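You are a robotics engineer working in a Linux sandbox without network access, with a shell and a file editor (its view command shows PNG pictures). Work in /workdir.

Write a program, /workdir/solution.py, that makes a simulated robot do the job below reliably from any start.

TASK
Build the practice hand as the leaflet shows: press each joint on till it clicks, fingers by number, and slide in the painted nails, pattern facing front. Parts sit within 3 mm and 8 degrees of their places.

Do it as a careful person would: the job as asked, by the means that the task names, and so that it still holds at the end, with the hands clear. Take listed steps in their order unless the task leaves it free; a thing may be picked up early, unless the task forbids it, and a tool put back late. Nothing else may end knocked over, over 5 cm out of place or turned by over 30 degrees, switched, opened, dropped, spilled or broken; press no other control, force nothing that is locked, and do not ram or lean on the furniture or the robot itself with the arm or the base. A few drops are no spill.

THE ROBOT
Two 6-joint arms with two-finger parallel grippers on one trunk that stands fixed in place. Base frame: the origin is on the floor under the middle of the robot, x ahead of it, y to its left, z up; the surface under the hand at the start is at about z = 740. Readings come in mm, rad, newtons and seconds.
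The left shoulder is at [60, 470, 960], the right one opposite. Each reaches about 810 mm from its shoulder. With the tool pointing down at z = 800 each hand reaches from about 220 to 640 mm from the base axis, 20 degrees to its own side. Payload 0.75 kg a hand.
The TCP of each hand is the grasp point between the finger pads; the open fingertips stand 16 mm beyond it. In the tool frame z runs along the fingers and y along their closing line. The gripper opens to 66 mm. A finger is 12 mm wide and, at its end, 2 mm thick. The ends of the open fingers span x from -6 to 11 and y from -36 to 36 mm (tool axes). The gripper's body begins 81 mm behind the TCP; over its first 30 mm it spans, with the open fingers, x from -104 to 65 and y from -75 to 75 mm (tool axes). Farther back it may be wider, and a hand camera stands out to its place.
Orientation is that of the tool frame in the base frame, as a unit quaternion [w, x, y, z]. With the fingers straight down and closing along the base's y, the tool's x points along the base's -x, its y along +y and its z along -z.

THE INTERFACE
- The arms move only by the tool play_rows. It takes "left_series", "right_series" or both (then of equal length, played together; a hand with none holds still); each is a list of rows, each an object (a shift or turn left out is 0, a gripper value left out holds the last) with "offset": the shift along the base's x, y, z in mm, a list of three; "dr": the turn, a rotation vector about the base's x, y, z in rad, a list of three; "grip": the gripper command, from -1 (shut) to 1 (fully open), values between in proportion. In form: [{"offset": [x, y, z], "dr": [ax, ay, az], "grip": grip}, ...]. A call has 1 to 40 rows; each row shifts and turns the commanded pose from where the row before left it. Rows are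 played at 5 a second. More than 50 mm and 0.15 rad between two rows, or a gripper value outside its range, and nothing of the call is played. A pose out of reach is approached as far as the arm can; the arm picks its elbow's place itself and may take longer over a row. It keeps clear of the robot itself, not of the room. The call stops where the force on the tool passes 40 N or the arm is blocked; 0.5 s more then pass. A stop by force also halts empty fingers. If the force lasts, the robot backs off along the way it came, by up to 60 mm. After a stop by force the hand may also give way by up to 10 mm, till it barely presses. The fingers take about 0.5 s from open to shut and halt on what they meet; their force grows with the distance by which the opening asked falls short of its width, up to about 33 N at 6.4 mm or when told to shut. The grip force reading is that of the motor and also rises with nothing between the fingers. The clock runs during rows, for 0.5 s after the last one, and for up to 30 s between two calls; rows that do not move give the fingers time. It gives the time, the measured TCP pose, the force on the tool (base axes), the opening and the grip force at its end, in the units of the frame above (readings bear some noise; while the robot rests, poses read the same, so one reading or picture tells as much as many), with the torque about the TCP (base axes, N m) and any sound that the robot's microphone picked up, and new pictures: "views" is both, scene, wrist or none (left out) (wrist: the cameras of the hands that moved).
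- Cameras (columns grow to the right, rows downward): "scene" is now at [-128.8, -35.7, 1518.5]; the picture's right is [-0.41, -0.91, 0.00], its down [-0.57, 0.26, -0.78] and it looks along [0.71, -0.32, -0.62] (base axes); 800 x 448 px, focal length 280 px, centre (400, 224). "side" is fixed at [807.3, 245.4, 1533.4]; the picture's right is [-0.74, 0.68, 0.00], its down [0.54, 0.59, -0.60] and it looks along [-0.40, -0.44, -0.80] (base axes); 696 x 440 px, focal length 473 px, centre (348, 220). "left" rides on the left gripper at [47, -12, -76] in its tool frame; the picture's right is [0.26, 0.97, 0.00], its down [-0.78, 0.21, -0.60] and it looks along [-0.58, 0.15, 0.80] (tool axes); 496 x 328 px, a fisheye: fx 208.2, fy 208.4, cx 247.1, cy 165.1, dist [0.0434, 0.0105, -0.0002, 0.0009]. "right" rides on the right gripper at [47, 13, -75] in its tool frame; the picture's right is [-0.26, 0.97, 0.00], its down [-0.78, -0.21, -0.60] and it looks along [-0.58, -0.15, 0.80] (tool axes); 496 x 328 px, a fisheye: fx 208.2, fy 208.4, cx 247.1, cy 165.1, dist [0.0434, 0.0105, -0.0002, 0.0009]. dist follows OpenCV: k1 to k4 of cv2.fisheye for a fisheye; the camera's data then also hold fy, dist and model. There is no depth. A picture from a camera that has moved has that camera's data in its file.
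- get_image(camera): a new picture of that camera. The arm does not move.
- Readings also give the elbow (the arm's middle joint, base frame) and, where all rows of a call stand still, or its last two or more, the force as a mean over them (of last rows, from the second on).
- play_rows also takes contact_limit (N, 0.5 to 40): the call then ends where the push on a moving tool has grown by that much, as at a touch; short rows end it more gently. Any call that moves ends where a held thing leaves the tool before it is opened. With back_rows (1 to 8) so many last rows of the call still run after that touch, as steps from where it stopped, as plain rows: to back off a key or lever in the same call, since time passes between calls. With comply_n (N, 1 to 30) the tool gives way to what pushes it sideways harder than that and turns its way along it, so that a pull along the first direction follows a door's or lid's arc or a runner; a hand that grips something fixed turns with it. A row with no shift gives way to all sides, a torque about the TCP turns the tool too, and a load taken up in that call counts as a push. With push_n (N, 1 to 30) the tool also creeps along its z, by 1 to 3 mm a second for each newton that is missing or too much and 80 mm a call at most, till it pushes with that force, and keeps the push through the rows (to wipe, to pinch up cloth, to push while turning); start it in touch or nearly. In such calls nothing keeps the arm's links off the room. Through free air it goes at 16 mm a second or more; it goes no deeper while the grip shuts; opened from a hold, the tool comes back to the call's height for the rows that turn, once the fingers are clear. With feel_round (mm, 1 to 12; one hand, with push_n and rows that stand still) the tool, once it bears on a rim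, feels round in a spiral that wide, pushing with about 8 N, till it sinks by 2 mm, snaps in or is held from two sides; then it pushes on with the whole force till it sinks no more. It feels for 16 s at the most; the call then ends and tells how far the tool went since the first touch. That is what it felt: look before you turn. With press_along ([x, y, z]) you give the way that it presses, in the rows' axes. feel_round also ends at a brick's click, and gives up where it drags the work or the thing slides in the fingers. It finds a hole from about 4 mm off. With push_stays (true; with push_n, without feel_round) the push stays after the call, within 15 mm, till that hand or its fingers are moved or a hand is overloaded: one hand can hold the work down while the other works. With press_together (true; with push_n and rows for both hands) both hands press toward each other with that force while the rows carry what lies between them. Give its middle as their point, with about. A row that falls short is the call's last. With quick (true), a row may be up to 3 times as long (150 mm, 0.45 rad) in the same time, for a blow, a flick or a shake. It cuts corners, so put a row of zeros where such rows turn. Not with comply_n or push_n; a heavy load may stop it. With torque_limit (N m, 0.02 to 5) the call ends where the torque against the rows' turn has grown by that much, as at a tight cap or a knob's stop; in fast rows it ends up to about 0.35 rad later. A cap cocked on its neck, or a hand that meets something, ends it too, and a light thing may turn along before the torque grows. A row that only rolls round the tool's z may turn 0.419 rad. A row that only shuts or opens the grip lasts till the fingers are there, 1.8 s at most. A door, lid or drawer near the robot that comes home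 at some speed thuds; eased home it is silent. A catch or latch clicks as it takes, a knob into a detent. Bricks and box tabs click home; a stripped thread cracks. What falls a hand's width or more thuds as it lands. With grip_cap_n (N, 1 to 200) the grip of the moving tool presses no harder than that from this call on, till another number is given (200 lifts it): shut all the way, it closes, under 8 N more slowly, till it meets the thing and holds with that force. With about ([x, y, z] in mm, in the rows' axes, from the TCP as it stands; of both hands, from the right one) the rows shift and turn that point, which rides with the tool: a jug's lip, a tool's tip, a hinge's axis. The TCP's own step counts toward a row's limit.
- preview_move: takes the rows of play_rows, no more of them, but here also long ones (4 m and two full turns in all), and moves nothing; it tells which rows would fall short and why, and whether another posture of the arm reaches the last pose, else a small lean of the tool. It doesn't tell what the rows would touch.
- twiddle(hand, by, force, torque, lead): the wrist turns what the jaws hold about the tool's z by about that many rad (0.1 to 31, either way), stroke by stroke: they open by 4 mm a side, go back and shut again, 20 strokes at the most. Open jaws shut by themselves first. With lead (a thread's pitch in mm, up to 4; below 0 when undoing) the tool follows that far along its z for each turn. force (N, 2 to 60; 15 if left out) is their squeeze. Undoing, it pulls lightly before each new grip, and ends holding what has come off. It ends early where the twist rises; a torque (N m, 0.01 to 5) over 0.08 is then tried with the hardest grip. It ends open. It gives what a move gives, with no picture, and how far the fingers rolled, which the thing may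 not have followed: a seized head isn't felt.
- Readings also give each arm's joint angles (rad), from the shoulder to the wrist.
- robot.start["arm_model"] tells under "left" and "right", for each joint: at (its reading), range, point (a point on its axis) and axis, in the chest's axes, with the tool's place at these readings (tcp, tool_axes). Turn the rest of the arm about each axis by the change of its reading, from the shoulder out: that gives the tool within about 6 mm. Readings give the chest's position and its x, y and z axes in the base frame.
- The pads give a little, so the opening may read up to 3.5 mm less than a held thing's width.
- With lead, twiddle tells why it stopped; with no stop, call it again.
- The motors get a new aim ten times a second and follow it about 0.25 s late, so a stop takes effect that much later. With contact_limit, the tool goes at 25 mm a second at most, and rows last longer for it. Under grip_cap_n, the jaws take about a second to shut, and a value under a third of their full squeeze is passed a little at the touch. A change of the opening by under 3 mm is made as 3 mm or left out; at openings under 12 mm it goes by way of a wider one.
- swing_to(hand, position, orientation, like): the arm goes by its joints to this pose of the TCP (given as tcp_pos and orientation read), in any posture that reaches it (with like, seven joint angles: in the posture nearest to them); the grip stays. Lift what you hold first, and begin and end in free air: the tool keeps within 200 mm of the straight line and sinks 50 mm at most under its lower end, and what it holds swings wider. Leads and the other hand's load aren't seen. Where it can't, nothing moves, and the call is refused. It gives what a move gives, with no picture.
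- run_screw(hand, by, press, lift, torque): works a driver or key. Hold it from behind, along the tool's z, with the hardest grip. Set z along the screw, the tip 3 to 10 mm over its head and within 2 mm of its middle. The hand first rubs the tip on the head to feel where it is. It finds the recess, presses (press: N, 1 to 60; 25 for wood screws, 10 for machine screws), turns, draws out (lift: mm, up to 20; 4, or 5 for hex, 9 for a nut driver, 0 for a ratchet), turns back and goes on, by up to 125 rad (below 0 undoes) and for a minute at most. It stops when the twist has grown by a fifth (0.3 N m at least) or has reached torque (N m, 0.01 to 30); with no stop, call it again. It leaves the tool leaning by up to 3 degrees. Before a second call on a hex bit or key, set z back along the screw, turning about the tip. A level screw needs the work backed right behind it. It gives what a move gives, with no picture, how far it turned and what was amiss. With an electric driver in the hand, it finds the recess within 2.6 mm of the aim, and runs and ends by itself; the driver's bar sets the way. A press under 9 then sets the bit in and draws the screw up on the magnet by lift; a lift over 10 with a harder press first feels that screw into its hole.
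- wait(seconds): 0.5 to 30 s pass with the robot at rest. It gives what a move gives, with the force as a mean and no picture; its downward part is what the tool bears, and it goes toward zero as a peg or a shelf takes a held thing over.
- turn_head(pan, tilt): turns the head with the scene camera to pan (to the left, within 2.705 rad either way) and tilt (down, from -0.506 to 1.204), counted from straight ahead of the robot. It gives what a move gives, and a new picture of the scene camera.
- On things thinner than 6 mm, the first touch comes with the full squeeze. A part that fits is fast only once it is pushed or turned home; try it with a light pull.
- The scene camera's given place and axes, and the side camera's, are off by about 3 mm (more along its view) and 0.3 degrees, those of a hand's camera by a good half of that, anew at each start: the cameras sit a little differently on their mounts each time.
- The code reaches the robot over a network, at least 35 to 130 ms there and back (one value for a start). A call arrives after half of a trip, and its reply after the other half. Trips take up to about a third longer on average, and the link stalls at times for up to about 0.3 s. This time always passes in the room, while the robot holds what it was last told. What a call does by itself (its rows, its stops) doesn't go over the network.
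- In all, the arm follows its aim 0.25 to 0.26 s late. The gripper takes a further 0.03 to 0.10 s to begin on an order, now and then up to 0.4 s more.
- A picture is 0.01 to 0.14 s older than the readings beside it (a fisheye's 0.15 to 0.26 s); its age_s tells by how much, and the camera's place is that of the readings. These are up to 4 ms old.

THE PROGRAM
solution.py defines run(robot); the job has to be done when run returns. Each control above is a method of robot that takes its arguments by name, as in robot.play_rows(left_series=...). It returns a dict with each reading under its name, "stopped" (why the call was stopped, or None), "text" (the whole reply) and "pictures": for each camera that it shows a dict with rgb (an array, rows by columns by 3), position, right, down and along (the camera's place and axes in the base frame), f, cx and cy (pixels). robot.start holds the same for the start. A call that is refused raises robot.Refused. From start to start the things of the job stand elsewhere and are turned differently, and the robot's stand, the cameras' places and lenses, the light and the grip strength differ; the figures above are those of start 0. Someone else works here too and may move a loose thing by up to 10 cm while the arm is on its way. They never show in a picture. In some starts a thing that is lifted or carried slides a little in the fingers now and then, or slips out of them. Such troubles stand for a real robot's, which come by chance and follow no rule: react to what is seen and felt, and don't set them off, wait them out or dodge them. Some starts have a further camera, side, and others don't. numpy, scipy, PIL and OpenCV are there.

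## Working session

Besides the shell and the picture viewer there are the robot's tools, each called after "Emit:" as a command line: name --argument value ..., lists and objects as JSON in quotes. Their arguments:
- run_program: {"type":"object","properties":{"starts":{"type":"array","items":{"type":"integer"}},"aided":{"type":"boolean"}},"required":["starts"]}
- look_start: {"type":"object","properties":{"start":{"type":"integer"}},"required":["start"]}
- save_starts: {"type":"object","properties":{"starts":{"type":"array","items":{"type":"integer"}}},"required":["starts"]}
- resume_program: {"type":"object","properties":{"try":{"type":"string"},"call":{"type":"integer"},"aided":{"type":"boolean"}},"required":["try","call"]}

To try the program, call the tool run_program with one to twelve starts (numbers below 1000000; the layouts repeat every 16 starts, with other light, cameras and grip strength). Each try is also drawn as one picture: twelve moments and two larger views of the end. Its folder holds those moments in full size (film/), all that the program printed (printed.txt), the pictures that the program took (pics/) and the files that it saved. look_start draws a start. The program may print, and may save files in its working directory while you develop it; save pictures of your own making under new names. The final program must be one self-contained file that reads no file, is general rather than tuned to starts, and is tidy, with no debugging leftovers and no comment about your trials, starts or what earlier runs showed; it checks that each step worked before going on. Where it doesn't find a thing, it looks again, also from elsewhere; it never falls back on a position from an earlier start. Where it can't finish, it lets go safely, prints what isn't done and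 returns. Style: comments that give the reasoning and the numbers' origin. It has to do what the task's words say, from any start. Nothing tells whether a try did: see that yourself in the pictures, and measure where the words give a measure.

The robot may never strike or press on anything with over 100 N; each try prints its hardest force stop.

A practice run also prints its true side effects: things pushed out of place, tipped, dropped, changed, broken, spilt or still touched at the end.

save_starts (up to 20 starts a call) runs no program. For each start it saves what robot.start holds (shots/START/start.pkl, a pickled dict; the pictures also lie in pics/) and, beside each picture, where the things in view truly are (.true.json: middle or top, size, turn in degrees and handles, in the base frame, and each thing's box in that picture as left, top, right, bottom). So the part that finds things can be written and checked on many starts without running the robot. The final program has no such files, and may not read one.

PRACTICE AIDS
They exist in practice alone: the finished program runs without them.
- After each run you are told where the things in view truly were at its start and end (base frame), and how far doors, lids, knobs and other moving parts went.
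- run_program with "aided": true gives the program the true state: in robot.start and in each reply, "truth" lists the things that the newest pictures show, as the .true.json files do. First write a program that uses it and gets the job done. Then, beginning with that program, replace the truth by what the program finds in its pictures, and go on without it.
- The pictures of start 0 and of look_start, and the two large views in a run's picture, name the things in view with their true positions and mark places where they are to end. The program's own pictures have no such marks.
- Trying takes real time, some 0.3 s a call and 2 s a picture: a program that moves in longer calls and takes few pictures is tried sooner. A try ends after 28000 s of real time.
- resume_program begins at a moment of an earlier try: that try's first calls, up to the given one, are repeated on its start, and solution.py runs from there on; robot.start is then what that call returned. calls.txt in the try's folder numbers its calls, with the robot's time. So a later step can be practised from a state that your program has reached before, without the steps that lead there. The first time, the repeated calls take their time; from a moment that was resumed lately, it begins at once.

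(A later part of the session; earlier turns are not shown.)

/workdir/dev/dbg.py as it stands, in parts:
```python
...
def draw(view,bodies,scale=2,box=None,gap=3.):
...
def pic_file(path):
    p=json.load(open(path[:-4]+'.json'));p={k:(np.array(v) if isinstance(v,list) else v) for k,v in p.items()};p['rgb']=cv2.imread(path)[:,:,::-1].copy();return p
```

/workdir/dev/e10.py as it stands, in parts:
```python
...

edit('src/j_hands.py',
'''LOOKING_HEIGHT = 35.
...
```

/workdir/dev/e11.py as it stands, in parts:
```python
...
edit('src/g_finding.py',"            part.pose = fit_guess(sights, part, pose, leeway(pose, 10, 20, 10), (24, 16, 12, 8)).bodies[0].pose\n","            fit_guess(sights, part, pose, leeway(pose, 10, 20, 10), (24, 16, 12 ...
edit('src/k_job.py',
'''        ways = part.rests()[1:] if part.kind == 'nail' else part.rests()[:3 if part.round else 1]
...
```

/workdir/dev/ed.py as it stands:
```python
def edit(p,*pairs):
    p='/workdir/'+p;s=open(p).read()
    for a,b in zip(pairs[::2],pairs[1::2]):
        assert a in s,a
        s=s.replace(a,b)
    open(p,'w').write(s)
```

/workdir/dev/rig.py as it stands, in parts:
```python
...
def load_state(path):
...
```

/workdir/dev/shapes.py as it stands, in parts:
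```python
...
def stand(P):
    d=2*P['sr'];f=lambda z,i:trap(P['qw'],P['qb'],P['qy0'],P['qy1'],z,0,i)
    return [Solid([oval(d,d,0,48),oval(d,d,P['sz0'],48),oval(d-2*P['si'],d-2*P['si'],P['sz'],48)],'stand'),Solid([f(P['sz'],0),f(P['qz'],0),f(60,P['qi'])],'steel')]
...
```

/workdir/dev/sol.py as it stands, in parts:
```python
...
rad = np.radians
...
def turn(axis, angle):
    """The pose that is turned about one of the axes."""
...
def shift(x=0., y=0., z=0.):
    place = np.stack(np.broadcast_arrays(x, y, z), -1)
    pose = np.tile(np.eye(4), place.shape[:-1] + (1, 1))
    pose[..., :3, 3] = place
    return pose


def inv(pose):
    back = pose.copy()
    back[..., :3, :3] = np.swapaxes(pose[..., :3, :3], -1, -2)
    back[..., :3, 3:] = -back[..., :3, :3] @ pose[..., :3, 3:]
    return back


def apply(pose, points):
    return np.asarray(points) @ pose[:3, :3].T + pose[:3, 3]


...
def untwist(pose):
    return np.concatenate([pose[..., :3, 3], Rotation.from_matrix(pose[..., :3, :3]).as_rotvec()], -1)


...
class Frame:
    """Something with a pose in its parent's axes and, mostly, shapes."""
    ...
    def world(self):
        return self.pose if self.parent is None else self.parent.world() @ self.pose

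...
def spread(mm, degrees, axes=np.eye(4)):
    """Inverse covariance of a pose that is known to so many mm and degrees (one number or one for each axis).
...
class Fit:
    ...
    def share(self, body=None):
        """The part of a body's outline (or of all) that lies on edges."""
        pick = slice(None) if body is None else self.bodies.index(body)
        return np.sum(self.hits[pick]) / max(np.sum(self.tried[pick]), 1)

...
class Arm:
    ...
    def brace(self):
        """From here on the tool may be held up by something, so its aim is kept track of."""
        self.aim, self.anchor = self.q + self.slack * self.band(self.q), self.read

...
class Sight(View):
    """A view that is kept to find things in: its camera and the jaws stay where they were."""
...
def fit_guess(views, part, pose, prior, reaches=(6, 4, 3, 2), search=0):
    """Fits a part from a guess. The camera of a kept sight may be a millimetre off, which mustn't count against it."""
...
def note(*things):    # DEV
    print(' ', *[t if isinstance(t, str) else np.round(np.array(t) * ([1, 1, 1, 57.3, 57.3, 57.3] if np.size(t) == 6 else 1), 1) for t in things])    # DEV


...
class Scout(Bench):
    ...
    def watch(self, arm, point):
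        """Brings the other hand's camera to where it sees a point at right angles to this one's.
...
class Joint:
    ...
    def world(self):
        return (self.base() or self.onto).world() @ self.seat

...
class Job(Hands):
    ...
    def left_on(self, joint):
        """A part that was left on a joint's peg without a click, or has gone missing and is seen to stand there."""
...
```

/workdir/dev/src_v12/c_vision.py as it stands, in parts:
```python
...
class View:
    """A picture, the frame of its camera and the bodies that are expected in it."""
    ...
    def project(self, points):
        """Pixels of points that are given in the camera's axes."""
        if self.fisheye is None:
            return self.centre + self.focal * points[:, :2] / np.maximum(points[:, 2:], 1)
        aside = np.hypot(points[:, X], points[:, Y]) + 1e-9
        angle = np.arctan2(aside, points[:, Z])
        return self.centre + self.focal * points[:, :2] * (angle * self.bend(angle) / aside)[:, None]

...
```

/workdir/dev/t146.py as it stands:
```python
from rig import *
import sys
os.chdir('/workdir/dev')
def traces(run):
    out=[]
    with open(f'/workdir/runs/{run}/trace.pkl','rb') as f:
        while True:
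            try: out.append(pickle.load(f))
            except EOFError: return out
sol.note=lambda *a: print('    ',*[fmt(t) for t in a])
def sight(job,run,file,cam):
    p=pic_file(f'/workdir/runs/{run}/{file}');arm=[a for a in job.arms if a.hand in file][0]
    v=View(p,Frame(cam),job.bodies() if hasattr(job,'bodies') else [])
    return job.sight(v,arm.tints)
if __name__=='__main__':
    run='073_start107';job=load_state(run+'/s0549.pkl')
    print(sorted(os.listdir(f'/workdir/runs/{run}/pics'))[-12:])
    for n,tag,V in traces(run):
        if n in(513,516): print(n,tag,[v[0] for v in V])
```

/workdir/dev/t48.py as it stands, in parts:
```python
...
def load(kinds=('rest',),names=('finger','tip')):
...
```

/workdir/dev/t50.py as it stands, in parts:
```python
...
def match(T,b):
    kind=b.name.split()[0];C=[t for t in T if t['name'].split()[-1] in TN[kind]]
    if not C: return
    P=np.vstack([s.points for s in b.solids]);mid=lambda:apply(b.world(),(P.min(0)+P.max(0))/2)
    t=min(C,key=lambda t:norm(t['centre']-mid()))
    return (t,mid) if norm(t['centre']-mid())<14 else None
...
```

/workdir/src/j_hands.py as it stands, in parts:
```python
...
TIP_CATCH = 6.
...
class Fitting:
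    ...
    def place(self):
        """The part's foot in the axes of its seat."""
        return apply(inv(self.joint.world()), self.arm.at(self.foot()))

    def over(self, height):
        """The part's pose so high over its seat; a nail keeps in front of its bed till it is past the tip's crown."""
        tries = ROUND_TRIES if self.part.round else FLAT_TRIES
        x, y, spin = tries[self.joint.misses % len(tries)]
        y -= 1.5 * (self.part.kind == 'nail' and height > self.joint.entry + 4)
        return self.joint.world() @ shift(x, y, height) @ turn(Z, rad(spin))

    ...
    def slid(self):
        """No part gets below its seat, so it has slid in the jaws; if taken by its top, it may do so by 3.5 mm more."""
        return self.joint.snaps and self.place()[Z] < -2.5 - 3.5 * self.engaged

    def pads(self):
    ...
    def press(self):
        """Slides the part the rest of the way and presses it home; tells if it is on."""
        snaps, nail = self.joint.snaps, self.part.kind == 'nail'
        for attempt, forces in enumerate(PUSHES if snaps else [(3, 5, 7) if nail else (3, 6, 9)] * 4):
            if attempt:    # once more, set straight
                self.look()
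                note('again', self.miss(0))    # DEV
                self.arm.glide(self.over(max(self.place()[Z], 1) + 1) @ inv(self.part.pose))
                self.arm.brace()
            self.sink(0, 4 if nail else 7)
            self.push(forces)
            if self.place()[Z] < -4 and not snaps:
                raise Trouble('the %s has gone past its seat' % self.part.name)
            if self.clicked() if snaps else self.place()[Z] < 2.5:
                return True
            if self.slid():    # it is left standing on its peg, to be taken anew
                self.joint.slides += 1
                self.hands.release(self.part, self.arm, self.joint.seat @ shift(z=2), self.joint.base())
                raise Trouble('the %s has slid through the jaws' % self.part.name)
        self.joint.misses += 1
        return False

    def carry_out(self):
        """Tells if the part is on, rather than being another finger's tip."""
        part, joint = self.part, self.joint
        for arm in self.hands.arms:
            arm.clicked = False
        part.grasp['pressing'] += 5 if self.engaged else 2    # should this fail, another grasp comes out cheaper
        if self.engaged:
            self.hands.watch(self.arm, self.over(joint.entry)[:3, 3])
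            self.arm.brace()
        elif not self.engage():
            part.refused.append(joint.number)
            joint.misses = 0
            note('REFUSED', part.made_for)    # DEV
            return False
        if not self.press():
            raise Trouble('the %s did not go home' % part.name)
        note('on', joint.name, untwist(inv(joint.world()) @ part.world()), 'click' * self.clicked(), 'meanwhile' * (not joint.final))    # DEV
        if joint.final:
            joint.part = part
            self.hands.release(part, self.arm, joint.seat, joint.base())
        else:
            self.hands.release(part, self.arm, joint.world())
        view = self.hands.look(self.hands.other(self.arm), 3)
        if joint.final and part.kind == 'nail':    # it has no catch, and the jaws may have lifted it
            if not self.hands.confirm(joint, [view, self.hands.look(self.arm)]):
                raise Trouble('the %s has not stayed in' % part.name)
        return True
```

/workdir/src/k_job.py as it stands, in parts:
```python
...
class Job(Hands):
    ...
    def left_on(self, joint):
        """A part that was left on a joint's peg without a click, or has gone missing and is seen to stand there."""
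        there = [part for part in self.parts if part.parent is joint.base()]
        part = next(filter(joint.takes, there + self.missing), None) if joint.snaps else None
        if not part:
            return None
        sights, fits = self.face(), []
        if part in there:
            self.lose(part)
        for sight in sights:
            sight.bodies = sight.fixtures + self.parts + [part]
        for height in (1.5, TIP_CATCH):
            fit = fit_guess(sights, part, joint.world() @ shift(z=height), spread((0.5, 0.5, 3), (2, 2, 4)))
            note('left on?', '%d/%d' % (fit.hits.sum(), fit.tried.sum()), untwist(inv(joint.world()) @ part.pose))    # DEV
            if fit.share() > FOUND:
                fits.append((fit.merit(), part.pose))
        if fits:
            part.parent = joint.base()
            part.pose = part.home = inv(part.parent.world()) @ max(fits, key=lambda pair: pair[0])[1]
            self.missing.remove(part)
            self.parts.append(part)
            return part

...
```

```bash
cd /workdir; grep -v "look \|locate " runs/075_start107/notes.txt | cut -c1-170
```

```text
[386] ===== finger 5 t=787
[386] finger 5 [ 481.4 -236.9  765.4] right 0.1 az74 t37 [ 0.2 -0.1 20.1]
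[393] reached [-0.2  1.   0.1  0.3 -1.1 -0.5] [ 1.7 -0.8  1.9]
[394] gripped 16.6 [-1.3 -1.4  4.5]
[396] in hand [ 0.2 -0.2  0.  -1.4  0.7  0.1]
[399] watch az-29 t72 220.0
[402] miss [ 3.2  1.8  1.2  1.4  0.1 -1. ]
[409] check [ 0.2 -0.3  0.8  1.1  0.2 -2.2]
[410] to 11.7 [ 0.1 -0.2 12.3] [0.9 0.2 1.7] owed 0.6
[411] to 10.3 [-0.1 -0.1 10.4] [1.4 0.9 2. ] owed 0.7
[412] to 8.4 [0.4 0.1 7.5] [0.4 0.1 1.6] owed 0.0
[413] to 5.5 [0.  1.  6.8] [ 0.9 -1.4  5. ] owed 1.2
[414] to 0.0 [-0.3  1.2  6.6] [-0.1 -3.4 10.1] owed 6.6
[415] to 0.0 [-0.6  1.3  6.5] [-1.4 -4.4 14.2] owed 13.1
[416] WEAKENED 17.4
[417] bear 6.0 [-0.6 -0.1 -2. ] [-3.5 -1.7  6.8] [ 0.6  0.1 -2.1]
[418] bear 12.0 [-0.6  0.2 -2.2] [-0.4 -2.4 14.4] [ 0.4  0.1 -1.9]
[419] bear 18.0 [-0.7  0.2 -2.4] [ 0.2 -2.1 20.8] [ 0.3  0.2 -2. ]
[420] bear 24.0 [-0.6  0.1 -2.5] [ 0.8 -0.8 24.6] [ 0.1 -0.  -1.8]
[421] bear 29.0 [-0.6  0.2 -2.6] [ 2.5 -0.9 30.6] [-0.1 -0.2 -1.7]
[424] again [-0.6 -0.2 -2.3  0.1  1.  -1.2]
[426] to 0.0 [-0.6  0.9  1.7] [7.7 4.1 0.1] owed 1.7
[427] to -0.3 [-0.3  0.5  1.7] [8.4 4.3 0.8] owed 3.7
[428] to -0.3 [-0.1  0.1  1.6] [7.9 3.4 1.6] owed 5.6
[429] to -0.4 [-0.1  0.2  1.6] [5.2 2.3 3.4] owed 7.6
[430] to -0.4 [-0.2  0.3  1.5] [4.9 2.1 4.4] owed 9.5
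[431] bear 12.0 [-0.1  0.3  1.2] [-3.5 -1.6 14.6] [-0.5  0.2  0.3]
[432] bear 24.0 [-0.   0.3  1. ] [-1.2 -1.1 26.2] [-0.7 -0.   0.4]
[433] bear 29.0 [0.1 0.3 1. ] [ 2.1 -0.6 31.2] [-0.8 -0.1  0.6]
[434] bear 33.0 [0.  0.2 0.9] [ 3.   0.5 33.9] [-1.  -0.2  0.5]
[437] again [ 0.2  0.3 -2.2  1.1  0.4 -0.5]
[439] to -0.1 [0.3 0.5 1.8] [6.6 3.2 0.4] owed 1.9
[440] to -0.2 [0.2 0.6 1.8] [5.7 1.9 1.1] owed 3.9
[441] to -0.2 [0.  0.6 1.8] [2.7 0.  3.3] owed 5.9
[442] to -0.2 [-0.1  0.6  1.8] [4.8 1.9 3.8] owed 7.9
[443] to -0.2 [-0.1  0.7  1.8] [3.4 0.6 5.5] owed 9.8
[444] bear 12.0 [0.1 0.5 1.5] [ 2.7  1.7 14.9] [-0.5 -0.1  0.3]
[445] bear 24.0 [0.1 0.6 1.4] [ 0.1 -0.3 26.3] [-0.6 -0.2  0.7]
[446] TEXT ['stopped in row 6 (right hand): the force on the tool passed its limit at 40 N (the readings are from after the stop); the commanded pose is now the measured 
[446] TROUBLE the finger 5 did not go home
[448] ===== finger 5 t=893
[454] put [ 0.2  1.1  2.5  0.  -0.3 -0.2] [-2.9 -3.5  4.5] at [390.  -60.  757.3] az104 t38
[456] finger 5 [390.  -60.  757.3] right 0.1 az105 t37 [ 0.2 -0.1 20.1]
[462] reached [ 1.4  0.1  0.1 -0.4  0.3  0.7] [-4.1 -3.   1.5]
[463] gripped 16.6 [-1.8 -0.9  2.4]
[465] in hand [-0.1  0.3  0.1  2.3 -0.5  1.7]
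[468] watch az-29 t72 220.0
[471] miss [ 2.4  0.5  3.4  0.3 -0.3 -2.2]
[474] miss [-0.2 -1.  -0.1  0.  -0.1 -0.2]
[481] check [-0.2  0.  -0.8 -0.6  0.6 -0.1]
[482] to 13.3 [-0.1 -0.4 13.4] [3.7 1.9 0.7] owed 0.2
[483] to 11.4 [-1.  -0.6 12.3] [1.3 0.8 2.1] owed 1.0
[484] to 10.3 [0.8 0.1 8.7] [-0.9 -0.3  2.3] owed 0.0
[485] to 6.7 [-0.5 -0.   7.3] [1.4 0.7 1.4] owed 0.7
[486] to 0.3 [-0.4 -0.6  2. ] [1.  1.7 2.5] owed 1.6
[487] to -0.0 [-0.5 -0.3  1.7] [-3.7 -1.7  3.2] owed 3.3
[488] to -0.3 [-1.   0.5  1.4] [-1.9 -0.6  5.7] owed 5.1
[489] to -0.6 [-1.2  0.6  1.3] [0.3 0.  7.7] owed 7.0
[490] to -0.7 [-1.1  0.6  1.3] [3.  1.5 9.2] owed 9.0
[491] to -0.7 [-1.1  0.6  1.3] [2.6 2.4 9.2] owed 11.0
[492] WEAKENED 17.4
[493] bear 6.0 [-0.5 -0.2  1. ] [-3.2 -1.9  8.3] [-0.9  0.6  0.2]
[494] bear 12.0 [-0.1 -0.5 -2.2] [-2.5 -1.6 11. ] [-0.9  0.4  0.4]
[495] bear 18.0 [-0.1 -0.3 -2.4] [-0.3 -1.7 20.3] [-1.3  0.4  0.4]
[496] bear 24.0 [-0.1 -0.2 -2.6] [ 4.1  0.4 26.5] [-1.5  0.3  0.6]
[499] again [ 0.2  0.  -2.6  0.6 -0.1  2.6]
[501] to 0.0 [-0.2 -0.2  1.9] [-6.2 -2.7  1.9] owed 1.9
[502] to -0.1 [-0.3  0.7  1.5] [3.9 2.2 5. ] owed 3.5
[503] to -0.5 [-0.4  0.7  1.5] [3.2 0.  7.8] owed 5.5
[504] to -0.5 [-0.3  0.7  1.4] [2.9 1.2 7.6] owed 7.4
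[505] to -0.6 [-0.4  0.7  1.4] [3.2 0.3 7.9] owed 9.4
[506] bear 12.0 [-0.2  0.5  1.4] [-1.3 -0.2 14.8] [-0.6 -0.1  0.4]
[507] bear 24.0 [-0.1  0.5  1.2] [ 2.9 -0.4 26.2] [-0.6 -0.2  0.6]
[508] bear 29.0 [-0.   0.4  1.1] [ 3.2  1.  30.8] [-1.1 -0.5  0.8]
[509] bear 33.0 [-0.   0.7  1. ] [ 5.2  0.2 36.5] [-1.2 -0.4  0.9]
[512] again [ 0.3 -0.1 -2.3  0.5 -0.3 -0.4]
[514] to 0.0 [-0.5  0.3  2.1] [ 7.4  5.3 -0.5] owed 2.1
[515] to 0.0 [-0.4  0.3  2. ] [5.5 3.3 1.9] owed 4.1
[516] to -0.0 [-0.3  0.3  2. ] [4.3 4.  0.1] owed 6.1
[517] to -0.0 [-0.4  0.3  2. ] [6.5 4.5 3.6] owed 8.1
[518] to 0.0 [-0.4  0.3  1.9] [3.5 3.4 4.6] owed 10.0
[519] bear 12.0 [ 0.1 -0.   1.6] [ 1.   0.4 13.2] [-0.4  0.2  0.6]
[520] bear 24.0 [0.2 0.  1.4] [-1.6 -1.3 23.6] [-0.8 -0.1  0.7]
[521] TEXT ['stopped in row 6 (right hand): the force on the tool passed its limit at 41 N (the readings are from after the stop); the commanded pose is now the measured 
[521] TROUBLE the finger 5 did not go home
[523] ===== finger 5 t=1024
[529] put [ 0.8  2.3  2.   0.6 -0.6 -0.5] [1.  3.  6.7] at [390.  -60.  757.3] az-26 t38
[531] finger 5 [390.  -60.  757.3] right 0.1 az-30 t30 [-0.5  0.1 20.1]
[537] reached [ 1.   0.6  0.8  0.2 -0.4 -0.1] [-3.4 -5.4  1.5]
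[538] gripped 16.6 [-3.6 -5.7  2.1]
[540] in hand [0.5 0.  0.3 0.  0.4 0.3]
[543] watch az-29 t72 220.0
[546] miss [ 1.2  0.1  1.8 -0.8  0.  -0.5]
[553] check [ 1.  -0.5  1.  -1.   0.9 -0.9]
[554] to 11.5 [ 0.8  0.5 12. ] [1.8 2.1 2.9] owed 0.6
[555] to 10.0 [-0.3 -0.5  9.2] [3.3 1.3 1.6] owed 0.0
[556] to 7.2 [-0.2 -0.4  7.4] [2.7 1.  2.3] owed 0.1
[557] to 0.4 [-0.6  0.3  6.2] [-1.9 -0.5  5.4] owed 5.9
[558] to 0.0 [-0.8  0.7  2.9] [ 1.5 -0.2  7.9] owed 8.7
[559] to 0.0 [-0.9  0.6  1.3] [-0.9 -1.9  9.9] owed 10.0
[560] bear 6.0 [-0.7  0.3  1.3] [-3.7 -1.5  6.1] [-1.9  1.4 -0.9]
[561] bear 12.0 [-0.9  0.6  1.1] [ 3.1  0.4 16.1] [-1.9  1.5 -0.7]
[562] bear 18.0 [-0.7  0.3  1.2] [-0.8 -0.6 17.4] [-1.9  1.2 -0.7]
[563] TEXT ['heard: snap'] None
[563] bear 24.0 [-0.7  0.5  0.3] [ 6.3  1.4 26.1] [-2.1  1.3 -0.6]
[564] on finger 5 [-0.7  0.4  0.4  1.3  1.3  7.5] click
[567] ===== tip 1 t=1117
[567] tip [ 564.  -171.4  756.9] right 6.8 az101 t20H [ 4.2 10.9 14.5] makeshift
[574] reached [-1.1 -0.8 -1.9 -0.1 -0.1  0. ] [6.4 2.2 0. ]
[575] gripped 18.1 [7.  2.5 0.8]
[577] in hand [ 2.1 -1.8 -4.3 -3.2 -5.4 32. ]
[582] put [ 0.4 -0.   2.8  0.9 -0.8 -0.1] [2.2 1.7 6.2] at [335.  -60.  748.8] az-73 t26Hs lying
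[584] tip [335.  -60.  748.8] right 3.6 az120 t53 [ 0.   9.4 26.7]
[590] reached [ 0.8 -0.   0.9  0.8 -1.  -0.3] [-3.3 -2.4  3.5]
[591] gripped 17.8 [-2.8 -3.9  3.3]
[593] in hand [ 0.8  0.3  0.6 -0.4 -0.5  1.1]
[598] put [ 0.1  2.   2.5  1.  -0.5  0.8] [-4.8 -5.5  3.9] at [335.   25.  757.6] az132 t36H
[600] tip [335.   25.  757.6] left 1.0 az-135 t52 [-1.8  0.  19.8]
[607] reached [-0.2 -0.2 -0.7 -0.2  0.2 -0.1] [-3.4  4.   2.9]
[608] gripped 16.6 [-3.3  2.3  2.9]
[610] in hand [ 0.7  0.  -1.8 -0.4 -1.6  0.2]
[613] watch az14 t72 220.0
[616] miss [ 1.7  1.1  2.2 -2.2 -0.6  0.2]
[619] miss [ 0.2  0.1  0.7 -0.3 -0.2 -0.2]
[625] to 31.9 [ 1.1 -1.  33.1] [ 6.1 -2.6 -0.6] owed 1.2
[626] to 30.1 [-0.8  1.1 31.8] [-0.5 -0.5  1.4] owed 2.9
[627] to 28.8 [ 1.2 -1.  29. ] [ 4.2 -3.   0. ] owed 3.2
[628] to 26.0 [-1.2  0.5 24.8] [-0.8 -0.2  1.4] owed 1.9
[629] to 21.8 [ 1.4 -1.2 21.8] [ 2.8 -0.9  1.1] owed 1.9
[630] to 18.8 [-1.8  0.9 19.2] [-9.1  3.1  0.4] owed 2.3
[631] to 16.2 [ 2.9 -1.4 17.5] [ 5.1 -2.4 -0.5] owed 3.7
[632] to 14.5 [-1.7  2.1 13.8] [ 0.7 -1.2  1.9] owed 2.9
[634] check [-2.  -1.8  1.6  1.6  1.8 -0.4]
[635] to 10.9 [ 1.4 -1.7 10.7] [ 6.  -3.4 -0.7] owed 0.0
[636] to 8.7 [-1.9  1.2  9.2] [-6.9  4.1  1.2] owed 0.4
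[637] to 7.2 [-0.6  0.5  8.3] [ 4.8 -2.2 -0.1] owed 1.5
[638] to 6.3 [-0.6  0.6  7.9] [ 5.4 -2.1  2.2] owed 3.2
[639] to 5.9 [-0.3  0.6  7.6] [ 6.  -0.6  3.1] owed 4.9
[640] to 5.6 [-0.3  0.6  7.6] [3.2 0.5 3.8] owed 6.9
[641] to 5.6 [-0.1  0.7  7.1] [4.4 0.3 5.8] owed 8.4
[642] to 0.1 [0.9 1.1 6.6] [1.6 3.3 9.8] owed 6.5
[643] to 0.0 [1.3 1.4 6.1] [ 1.6  3.5 12.8] owed 12.6
[644] WEAKENED 17.0
[645] bear 6.0 [1.5 0.9 5.9] [-5.2  3.5  6.2] [ 1.4  1.2 -0.9]
[646] bear 12.0 [2.2 0.9 5.5] [-0.1  1.8 12.2] [ 1.9  1.2 -0.8]
[647] bear 18.0 [3.2 0.8 3.6] [ 3.2 -1.7 15. ] [ 2.2  0.7 -1.1]
[648] bear 24.0 [  0.7   0.2 -10.5] [-0.1  3.4 16.9] [ 1.4 -0.1 -1.3]
[651] TROUBLE the tip has slid through the jaws
[653] ===== tip 1 t=1295
[659] left on? 33/90 [ 0.2  0.1  6.3 -1.1  1.1 -2.1]
[659] left on? 33/90 [ 0.2  0.1  6.8 -0.6  1.  -2.2]
[667]    spot [ 706. -122.] tip -38 0.00
[667]    spot [ 734. -150.] tip -1 0.26
[667]    spot [ 766. -172.] tip -27 0.09
[667]    spot [ 782. -210.] tip -14 0.28
[667]    spot [ 668. -342.] tip -2 0.44
[667]    spot [ 672. -368.] tip -14 0.23
[701]    spot [ 570. -256.] tip 358 0.95
[701]    spot [572.  50.] tip 258 0.95
[701]    spot [ 610. -382.] tip 232 0.85
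[701]    spot [ 720. -264.] tip 232 0.86
[701]    spot [ 614. -400.] tip -62 0.16
[701]    spot [ 660. -412.] tip -104 0.15
[701] found tip [ 569.3 -255.7  756.8] lying
[701] found tip [570.   49.9 756.8] lying
[701] found tip [ 608.2 -376.   749.5] lying
[701] found tip [ 718.6 -263.8  749.8] lying
[729]    spot [ 570. -256.] tip 317 0.96
[729]    spot [572.  50.] tip 325 0.96
[729]    spot [ 610. -376.] tip 301 0.86
[729]    spot [ 720. -264.] tip 325 0.86
[729]    spot [ 632. -408.] tip -156 0.06
[729]    spot [ 598. -390.] tip -48 0.31
[729]    spot [ 678. -414.] tip -136 0.14
[729] found tip [ 569.3 -255.7  756.8] lying
[729] found tip [569.9  49.9 757.1] lying
[729] found tip [ 607.8 -375.4  750.4] lying
[729] found tip [ 718.7 -263.6  750.1] lying
[729] tip [ 569.3 -255.7  756.8] right 6.0 az173 t5 [ 0.  11.  10.5]
[736] reached [ 0.7 -0.1 -0.2 -0.1  0.8  0.2] [-8.  -4.3  1.6]
[737] gripped 18.1 [-8.3 -3.7  1.5]
[739] in hand [-0.2  0.2  0.1 -0.8 -0.7  0.2]
[744] put [-1.2 -0.8  0.4  0.2 -0.  -0.1] [-6.4 -6.6  5. ] at [390.  -60.  748.8] az-18 t3 lying
[746] tip [390.  -60.  748.8] right 3.4 az90 t53 [ 0.   9.4 26.7]
[752] reached [ 0.6 -0.1  0.6 -0.1  0.1 -0.2] [-2.6 -2.7  3.9]
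[753] gripped 17.8 [-3.5 -2.   2.2]
[755] in hand [ 1.1  0.5  0.1  0.2 -0.9  1.2]
[760] put [-0.3  0.7  0.8  1.1 -0.3  0. ] [-4.9 -7.3  5.9] at [335.   25.  757.6] az134 t38H
[762] tip [335.   25.  757.6] left 0.9 az-135 t52 [-1.8  0.  19.8]
[773] reached [-0.   1.1 -0.4 -0.4 -0.3 -0.6] [-4.6  3.7  3.1]
[774] gripped 16.6 [-4.5  3.6  1.8]
[776] in hand [ 0.2  0.  -0.5 -0.5 -1.4 -0.6]
[779] watch az14 t72 220.0
[782] miss [-0.6  2.3 -2.7 -2.2  0.5 -1.2]
[785] miss [ 0.4  0.4 -3.5 -0.6  0.2 -0.3]
[791] to 38.8 [ 0.8  0.2 41.8] [ 5.9 -4.4  7. ] owed 3.0
[792] to 38.8 [ 0.5  0.4 41.6] [ 5.8 -4.5  8.2] owed 5.8
[793] to 38.6 [ 0.2  0.1 41.6] [ 6.9 -3.6  9.9] owed 8.8
[794] to 38.6 [ 0.6  0.4 41.4] [ 5.4 -4.  10.3] owed 11.6
[796] held up [ 1.1  0.5 41.6] [-0.5  1.1  0.   2.2  1.4  0.5]
[798] REFUSED 3.0
[804] put [ 0.2 -0.4 -0.   0.3  0.6  0.5] [-3.8  1.9  3.6] at [390.   25.  757.6] az-92 t51
[806] ===== tip 1 t=1660
[812] left on? 74/83 [ 0.5  0.2  5.2 -2.3  5.6  0.1]
[812] left on? 72/84 [ 0.5  0.1  5.7 -1.4  5.3  0. ]
[812] tip [548.1  25.  890.4] left 1.2 az-91 t54 [-2.6  0.  19.5]
[818] reached [-1.  -0.1 -1.9 -0.5 -1.1 -0.4] [-1.4  2.   1.3]
[819] gripped 16.6 [-1.9  2.4  3.1]
[819] watch az29 t72 185.0
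[821] to 0.0 [ 0.5 -0.   5.2] [-7.6  3.1  2.4] owed 5.2
[822] to 0.0 [0.6 0.3 5.1] [-1.5  1.   7.8] owed 10.3
[823] bear 6.0 [0.8 0.2 5. ] [2.2 1.2 7.6] [-5.2 -1.2  0.4]
[824] bear 12.0 [0.8 0.1 5. ] [ 1.9  0.6 11.9] [-5.  -1.4  0. ]
[825] bear 18.0 [0.8 0.1 4.9] [-1.   3.4 16.5] [-4.9 -1.4 -0.1]
[826] bear 24.0 [0.7 0.1 4.6] [ 1.1  2.3 21.2] [-5.  -1.5 -0.3]
[827] bear 29.0 [1.3 0.1 3.2] [ 5.1  0.7 23.4] [-4.5 -1.8 -0.4]
[828] seat [1.7 0.1 3.3] [-4.9  5.4 13.1]
[831] again [ -0.1   1.4  -4.6 -11.6  -0.7  -1.2]
[833] to 0.0 [ 1.2 -0.1  5.4] [ 0.2 -1.8  2.7] owed 5.4
[834] to 0.0 [ 1.2 -0.   5.5] [-0.5 -0.9  6.2] owed 10.9
[835] bear 12.0 [1.2 0.1 5.4] [ 1.9  0.8 11.5] [ 1.3 -0.2 -0.6]
[836] bear 24.0 [1.1 0.1 5. ] [ 5.6  0.7 20.7] [ 1.3 -0.8 -0.9]
[837] bear 29.0 [ 1.  -0.2  4.5] [ 2.3  3.5 23.7] [ 1.3 -1.  -1. ]
[838] TEXT ['heard: snap'] None
[838] bear 33.0 [ 0.1 -0.2  0.6] [ 6.1  0.6 24.9] [ 1.1 -1.3 -1.5]
[839] on tip 1 [ 1.1 -0.7  1.  -0.3 -0.3  0.5] click
[842] ===== tip 5 t=1749
```

```bash
cd /workdir/dev; cat > t151.py <<'EOF'
from t146 import *
def sight(job,path,cam):
    p=pic_file(path);arm=[a for a in job.arms if a.hand in path][0]
    return Sight(View(p,Frame(cam),[],arm.tints),[job.board,job.stand],[],arm.tints)
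def pics(run):
    C=[]
    with open(f'/workdir/runs/{run}/calls.pkl','rb') as f:
        while True:
            try: C.append(pickle.load(f))
            except EOFError: break
    N=[c[0] for c in C if c[2].get('views')=='wrist'];F=[f for f in sorted(glob.glob(f'/workdir/runs/{run}/pics/*.png')) if '/000_' not in f and ('left' in f or 'right' in f)]
    return dict(zip(N[::-1],F[::-1])),C
def case(run,state,calls):
    job=load_state(f'{run}/{state}.pkl');M,C=pics(run);T={n:V for n,tag,V in traces(run) if tag=='look'}
    S=[sight(job,M[n],T[n][0][1]) for n in calls]
    for name,pose,_ in T[calls[-1]][0][2]:
        if name=='stand': job.stand.pose=inv(job.stand.parent.world())@pose if job.stand.parent else pose
    job.face=lambda:S
    print([ (t['centre'],t.get('yaw_deg',t.get('turn'))) for c in C if c[0]==calls[-1] for t in c[3].get('truth',[]) if 'tip' in t['name'] and t['centre'][2]>800])
    return job,S
if __name__=='__main__':
    I=[]
    for run,state,calls in(('075_start107','s0653',(656,659)),('075_start107','s0806',(809,812)),('073_start107','s0510',(513,516))):
        job,S=case(run,state,calls);j=[j for j in job.joints if j.name=='tip 1'][0]
        t=time.time();p=Job.left_on(job,j);print(p and untwist(inv(j.world())@p.world())*[1,1,1,57,57,57],time.time()-t)
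        for s in S:
            u=s.project(apply(inv(s.frame.world()),j.world()[:3,3][None]))[0]
            I.append(draw(s,[p] if p else [],5,(u[0]-32,u[1]-24,u[0]+32,u[1]+56))[:395,:315])
    cv2.imwrite('/workdir/v/a.png',np.hstack(I))
EOF
python t151.py; grep -n "def fit_guess" -A14 ../src/*.py | cut -d- -f3-; grep -n "^class Fit" -A50 ../src/c_vision.py | cut -d- -f2- | head -70
```

```text
[([544.0, 20.0, 891.0], None)]
     left on? 33/90 [ 0.2  0.1  6.3 -1.1  1.1 -2.1]
     left on? 33/90 [ 0.2  0.1  6.8 -0.6  1.  -2.2]
None 0.06805849075317383
[([543.0, 22.0, 891.0], None)]
     left on? 74/83 [ 0.5  0.2  5.2 -2.3  5.6  0.1]
     left on? 72/84 [ 0.5  0.1  5.7 -1.4  5.3  0. ]
[ 0.52  0.17  5.17 -2.28  5.53  0.14] 0.06831932067871094
[([541.0, 23.0, 889.0], None)]
     left on? 80/84 [ 0.3  0.1  3.4 -2.2  4.2 -1.9]
     left on? 76/81 [ 0.3  0.1  3.9 -1.5  4.1 -1.9]
[ 0.28  0.1   3.38 -2.23  4.15 -1.84] 0.06557703018188477
../src/g_finding.py:119:def fit_guess(views, part, pose, prior, reaches=(6, 4, 3, 2), search=0):
    """Fits a part from a guess. The camera of a kept sight may be a millimetre off, which mustn't count against it."""
    part.pose = pose
    cameras = {view.frame: view.frame.pose for view in views if isinstance(view, Sight)}
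    fit = Fit(views, [part], {part: prior, **dict.fromkeys(cameras, spread(0.7, 0.01))}, reaches, search)
    for camera, was in cameras.items():
        camera.pose = was
    return fit


def upside_down(view, cuff):
    """Whether the cuff's pose has its ends the wrong way round, as far as a view tells.

    They look alike, but at its foot the hole has a chamfer, which is a fifth darker than the face round it.
    """
240:class Fit:
    """Moves frames till the outlines of bodies lie on the edges in the views.

    free gives each frame that may move the inverse covariance of its present pose, or of its home. Edges are
    sought within each of reaches (px) in turn, after a shift of the whole outline by up to search (px). Blur
    makes a body look some 0.3 px wider or narrower; that is fitted too, or it would pass for distance.
    """

    def __init__(self, views, bodies, free, reaches=(5, 3, 2), search=0):
        self.frames, self.bodies = list(free), list(bodies)
        before = [frame.pose if frame.home is None else frame.home for frame in self.frames]
        prior = block_diag(*free.values(), np.eye(len(bodies)) / 0.3 ** 2)
        self.swelling = np.zeros(len(bodies))
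        for stage, reach in enumerate(reaches):
            matches = []
            for view in views:
                outline = view.outline(self.bodies)
                if outline:
                    if search and not stage:
                        outline['pixel'] += view.best_shift(outline, search)
                    offset, weight = view.find_edges(outline, reach)
                    matches.append((view, outline, outline['pixel'] + outline['normal'] * offset[:, None], weight))
            for k in range(5):
                self.normal = prior.copy()
                pull = -prior @ np.concatenate([untwist(inv(b) @ f.pose) for b, f in zip(before, self.frames)]
                                               + [self.swelling])
                scale = max(0.45, 0.3 * reach * 0.7 ** k)    # px; wider misses count less and less
                self.hits, self.tried = np.zeros((2, len(self.bodies)))
                self.marks = 0      # points of marks that were found, less those that weren't
                self.misses = []    # px, of the edges that were found
                self.matched = []   # for each point, faint edges included, whether it lies on its edge
                for view, outline, goal, weight in matches:
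                    slopes, miss = view.equations(outline, self.bodies, goal, self.frames)
                    miss -= self.swelling[outline['body']] * outline['outward']
                    doubt = scale * outline['doubt']
                    trust = weight / (2 * doubt) ** 2 / (1 + (miss / doubt) ** 2 * bool(k or stage))
                    self.normal += (slopes.T * trust) @ slopes
                    pull += slopes.T @ (trust * miss)
                    sure = ~outline['vague']
                    self.misses += list(miss[sure & (weight > 0)])
                    hit = (weight > 0) & (np.abs(miss) < 0.8 * outline['doubt'])
                    self.matched += list(hit)
                    np.add.at(self.tried, outline['body'], sure)
                    np.add.at(self.hits, outline['body'], sure & hit)
                    self.marks += (2 * hit - 1)[sure & (outline['outward'] == 0)].sum()
                change = np.linalg.solve(self.normal, pull)
                self.swelling += change[6 * len(free):]
                for frame, six in zip(self.frames, change[:6 * len(free)].reshape(-1, 6)):
                    frame.pose = frame.pose @ twist(six)

    def share(self, body=None):
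```

View /workdir/v/a.png

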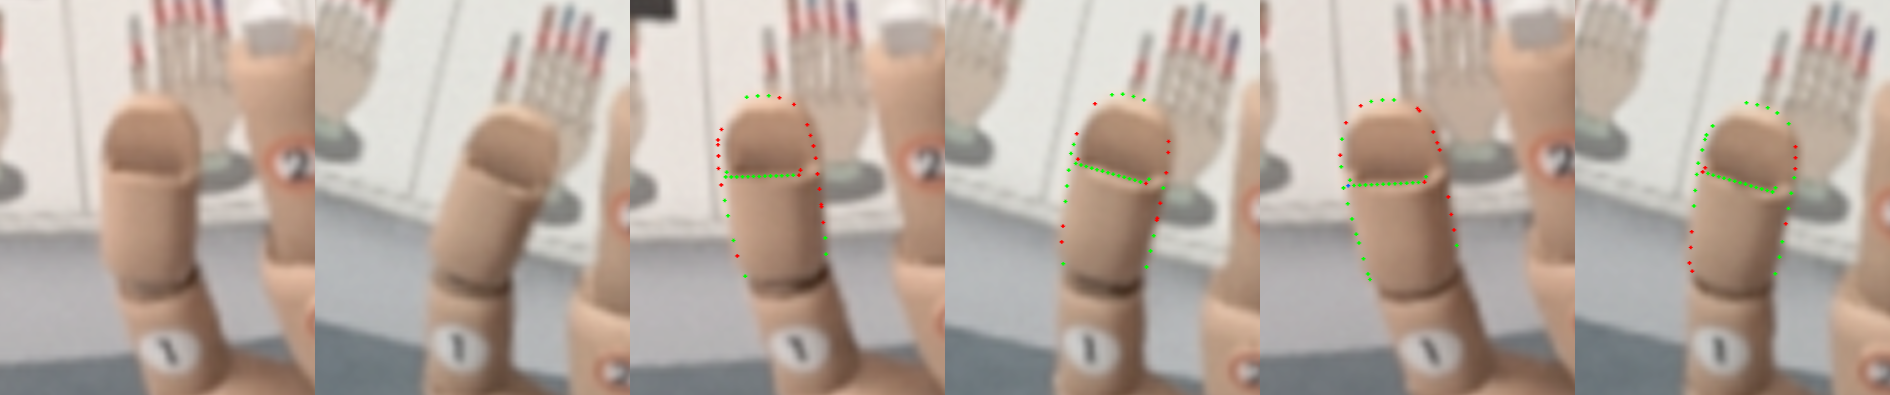

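```bash
cd /workdir; python - <<'EOF'
import sys;sys.path.insert(0,'dev')
from ed import edit
edit('src/j_hands.py',
'''        """No part gets below its seat, so it has slid in the jaws; if taken by its top, it may do so by 3.5 mm more."""
        return self.joint.snaps and self.place()[Z] < -2.5 - 3.5 * self.engaged
''','''        """No part gets below its seat, so it has slid in the jaws; a grasp by its top first settles by some 4 mm."""
        return self.joint.snaps and self.place()[Z] < (-5.5 if self.joint.slides > 1 else -1.4)
''',
"""            if attempt:    # once more, set straight
""","""            if attempt or self.engaged:    # it is set straight first
""",
"""            self.hands.watch(self.arm, self.over(joint.entry)[:3, 3])
            self.arm.brace()
""","""            self.hands.watch(self.arm, self.over(joint.entry)[:3, 3])
""")
edit('src/k_job.py',
"""        for height in (1.5, TIP_CATCH):
            fit = fit_guess(sights, part, joint.world() @ shift(z=height), spread((0.5, 0.5, 3), (2, 2, 4)))
""","""        # So little of a peg is in a tip at its catch that the tip may lean on it by 20 degrees.
        for height, nod, lean in itertools.product((1.5, TIP_CATCH), (0, -8, 8), (0, -8, 8, -16, 16)):
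            guess = joint.world() @ shift(z=height) @ turn(X, rad(nod)) @ turn(Y, rad(lean))
            fit = fit_guess(sights, part, guess, spread((0.7, 0.7, 3), (3, 3, 4)))
""",
"""            note('left on?', '%d/%d' % (fit.hits.sum(), fit.tried.sum()), untwist(inv(joint.world()) @ part.pose))    # DEV
""","""            fit.share() > .4 and note('left on?', '%d/%d' % (fit.hits.sum(), fit.tried.sum()), untwist(inv(joint.world()) @ part.pose))    # DEV
""")
EOF
python dev/build.py; cd dev; python t151.py | grep -v "left on"; python t147.py; python - <<'EOF'
import glob,re,collections
H=collections.defaultdict(list)
for f in sorted(glob.glob('/workdir/runs/0[4-6]*/notes.txt')):
    joint=None;snap=False
    for l in open(f).read().split('\n'):
        m=re.match(r'\[\d+\] ===== (.*) t=',l)
        if m: joint=m[1].split()[0];snap=False
        if 'heard: snap' in l: snap=True
        m=re.match(r'\[\d+\] bear (\S+) \[(.*?)\]',l)
        if m and not snap and joint in('palm','finger','tip'): H[joint].append(float(m[2].split()[2]))
for k,v in H.items(): print(k,len(v),sorted(v)[:14])
EOF
```

```text
[([544.0, 20.0, 891.0], None)]
[ 0.16  0.29  3.66 -8.77 12.05 -2.96] 1.0851287841796875
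[([543.0, 22.0, 891.0], None)]
[ 0.21  0.25  3.3  -8.4   6.03 -0.89] 1.1053667068481445
[([541.0, 23.0, 889.0], None)]
[ 0.18 -0.66  2.11 -8.26  3.82 -2.65] 1.1122524738311768
tip 5
tip 2
tip 4
tip 3
116 116
-- s0090.pkl pics/090_left.png s/114_left.png
palm
-- s0151.pkl pics/151_left.png s/182_left.png
finger 1
finger 2
finger 3
-- s0237.pkl pics/237_right.png /276_right.png
finger 2
finger 3
finger 4
-- s0301.pkl pics/301_left.png s/344_left.png
finger 3
finger 4
     left on? 4/9 [ 0.1  0.3  0.7 -9.7 -8.3  0.6]
finger 5
-- s0342.pkl pics/342_left.png s/387_left.png
finger 4
finger 5
-- s0386.pkl pics/386_left.png s/433_left.png
finger 5
tip 546 [-13.1, -12.8, -1.4, -1.3, -0.9, -0.9, -0.8, -0.5, -0.2, -0.2, -0.1, -0.1, -0.0, -0.0]
palm 140 [-0.9, -0.4, -0.2, -0.2, -0.2, -0.1, -0.1, -0.0, -0.0, 0.1, 0.1, 0.1, 0.1, 0.2]
finger 505 [-4.0, -3.8, -3.5, -3.0, 0.0, 0.3, 0.4, 0.5, 0.5, 0.5, 0.5, 0.6, 0.6, 0.6]
```

```bash
cd /workdir; python - <<'EOF'
import sys;sys.path.insert(0,'dev')
from ed import edit
edit('src/k_job.py',
"""        for height, nod, lean in itertools.product((1.5, TIP_CATCH), (0, -8, 8), (0, -8, 8, -16, 16)):
            guess = joint.world() @ shift(z=height) @ turn(X, rad(nod)) @ turn(Y, rad(lean))
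            fit = fit_guess(sights, part, guess, spread((0.7, 0.7, 3), (3, 3, 4)))
""","""        for height, lean in itertools.product((1.5, TIP_CATCH), (0, -8, 8, -16, 16)):
            guess = joint.world() @ shift(z=height) @ turn(Y, rad(lean))
            fit = fit_guess(sights, part, guess, spread((0.7, 0.5, 3), (2, 3, 4)))
""",
"may lean on it by 20 degrees.","may lean to a side by 20 degrees.")
EOF
python dev/build.py; cd dev; python t151.py | cut -c1-90; python t147.py | grep -c "FALSE"; cd ..; python dev/final.py && cp solution.py dev/final_4.py && rm -rf dev/src_v13 && cp -r src dev/src_v13; diff dev/final_3.py solution.py
```

```text
[([544.0, 20.0, 891.0], None)]
     left on? 67/82 [ 0.6  0.1  5.8 -2.2 11.2 -2. ]
     left on? 71/81 [ 0.7  0.1  6.1 -1.8 13.  -1.5]
     left on? 75/81 [ 0.8  0.   6.1 -1.5 13.9 -1.1]
     left on? 72/85 [ 0.7  0.1  6.3 -1.7 11.3 -2. ]
     left on? 81/86 [ 0.5  0.   6.6 -1.2 13.4 -1.5]
     left on? 81/87 [ 0.3 -0.   6.7 -0.7 15.1  0.1]
[ 0.51  0.03  6.56 -1.17 13.31 -1.47] 0.36030125617980957
[([543.0, 22.0, 891.0], None)]
     left on? 72/79 [ 0.5  0.1  5.4 -1.9  6.5 -0.2]
     left on? 76/81 [ 0.6  0.1  5.6 -1.3  8.  -0.3]
     left on? 75/82 [ 0.6  0.   5.8 -0.7  9.2 -0.3]
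     left on? 76/83 [ 0.6  0.1  5.9 -1.1  6.7 -0. ]
     left on? 77/82 [ 0.3  0.   6.1 -0.6  8.3 -0. ]
     left on? 74/82 [ 0.   0.   6.5  0.3 10.4  0.3]
[ 0.58  0.06  5.87 -1.1   6.67 -0.05] 0.342104434967041
[([541.0, 23.0, 889.0], None)]
     left on? 79/82 [ 0.3  0.1  3.6 -1.9  4.8 -2.2]
     left on? 79/86 [ 0.4  0.1  3.4 -2.2  3.5 -2.2]
     left on? 78/82 [ 0.2  0.   3.7 -1.5  6.  -1.4]
     left on? 75/83 [ 0.  -0.   4.1 -0.7  7.7 -0.6]
     left on? 77/81 [ 0.4  0.   4.  -1.2  4.9 -2.1]
     left on? 76/85 [ 0.8  0.   3.9 -1.3  3.3 -2.4]
     left on? 77/81 [-0.1 -0.   4.3 -0.7  7.  -1.1]
     left on? 70/81 [-0.6 -0.   4.7  0.2  8.8 -0.5]
[ 0.31  0.07  3.56 -1.87  4.73 -2.18] 0.3335270881652832
0
2804 lines; over 120: 0 max 120
2222a2223
>         self.slides = 0     # how often one has slid through the jaws in the push
2376,2377c2377,2379
< # Push fits take 5 to 45 N, so the push grows in steps; the robot itself stops where its reading passes 40 N.
< PUSHES = (6, 12, 18, 24, 29, 33, 37, 41, 48)
---
> # Push fits take 5 to 45 N, so the push grows in steps. A cocked part binds, and from about 33 N on it slides in the
> # jaws, so it is set straight between these rounds. The last push is swift: the robot stops it past 40 N.
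> PUSHES = ((6, 12, 18, 24, 29), (12, 24, 29, 33), (12, 24, 52))
2395c2397
<         self.engaged = engaged    # the part already stands on its peg, and is held by its top
---
>         self.engaged = engaged    # the part was taken as it stood on its peg
2423,2424c2425,2426
<         """No part gets below its seat, so it has slid in the jaws; held by its top, it may do so by 3.5 mm more."""
<         return self.joint.snaps and self.place()[Z] < -2.5 - 3.5 * self.engaged
---
>         """No part gets below its seat, so it has slid in the jaws; a grasp by its top first settles by some 4 mm."""
>         return self.joint.snaps and self.place()[Z] < (-5.5 if self.joint.slides > 1 else -1.4)
2538,2539c2540,2541
<         for attempt in range(2 if snaps else 4):
<             if attempt:    # once more, set straight
---
>         for attempt, forces in enumerate(PUSHES if snaps else [(3, 5, 7) if nail else (3, 6, 9)] * 4):
>             if attempt or self.engaged:    # it is set straight first
2544,2545c2546
<             # One swift push gets a little further before the robot stops it.
<             self.push(((12, 24, 52) if attempt else PUSHES) if snaps else (3, 5, 7) if nail else (3, 6, 9))
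---
>             self.push(forces)
2550c2551,2552
<             if self.slid():    # it is left standing on its peg, to be taken by its top
---
>             if self.slid():    # it is left standing on its peg, to be taken anew
>                 self.joint.slides += 1
2561c2563
<         part.grasp['pressing'] += 2    # should this fail time and again, another grasp comes out cheaper
---
>         part.grasp['pressing'] += 5 if self.engaged else 2    # should this fail, another grasp comes out cheaper
2564d2565
<             self.arm.brace()
2700,2701c2701,2704
<         for height in (1.5, TIP_CATCH):
<             fit = fit_guess(sights, part, joint.world() @ shift(z=height), spread((0.5, 0.5, 3), (2, 2, 4)))
---
>         # So little of a peg is in a tip at its catch that the tip may lean to a side by 20 degrees.
>         for height, lean in itertools.product((1.5, TIP_CATCH), (0, -8, 8, -16, 16)):
>             guess = joint.world() @ shift(z=height) @ turn(Y, rad(lean))
>             fit = fit_guess(sights, part, guess, spread((0.7, 0.5, 3), (2, 3, 4)))
2721c2724,2725
<             plan = Plan(self.arms, part, top_grasps(part), part.world(), [], self.relief([part]))
---
>             grasps = top_grasps(part) if joint.slides > 1 else part.grasps    # held by its top, it topples more easily
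>             plan = Plan(self.arms, part, grasps, part.world(), [], self.relief([part]))
```

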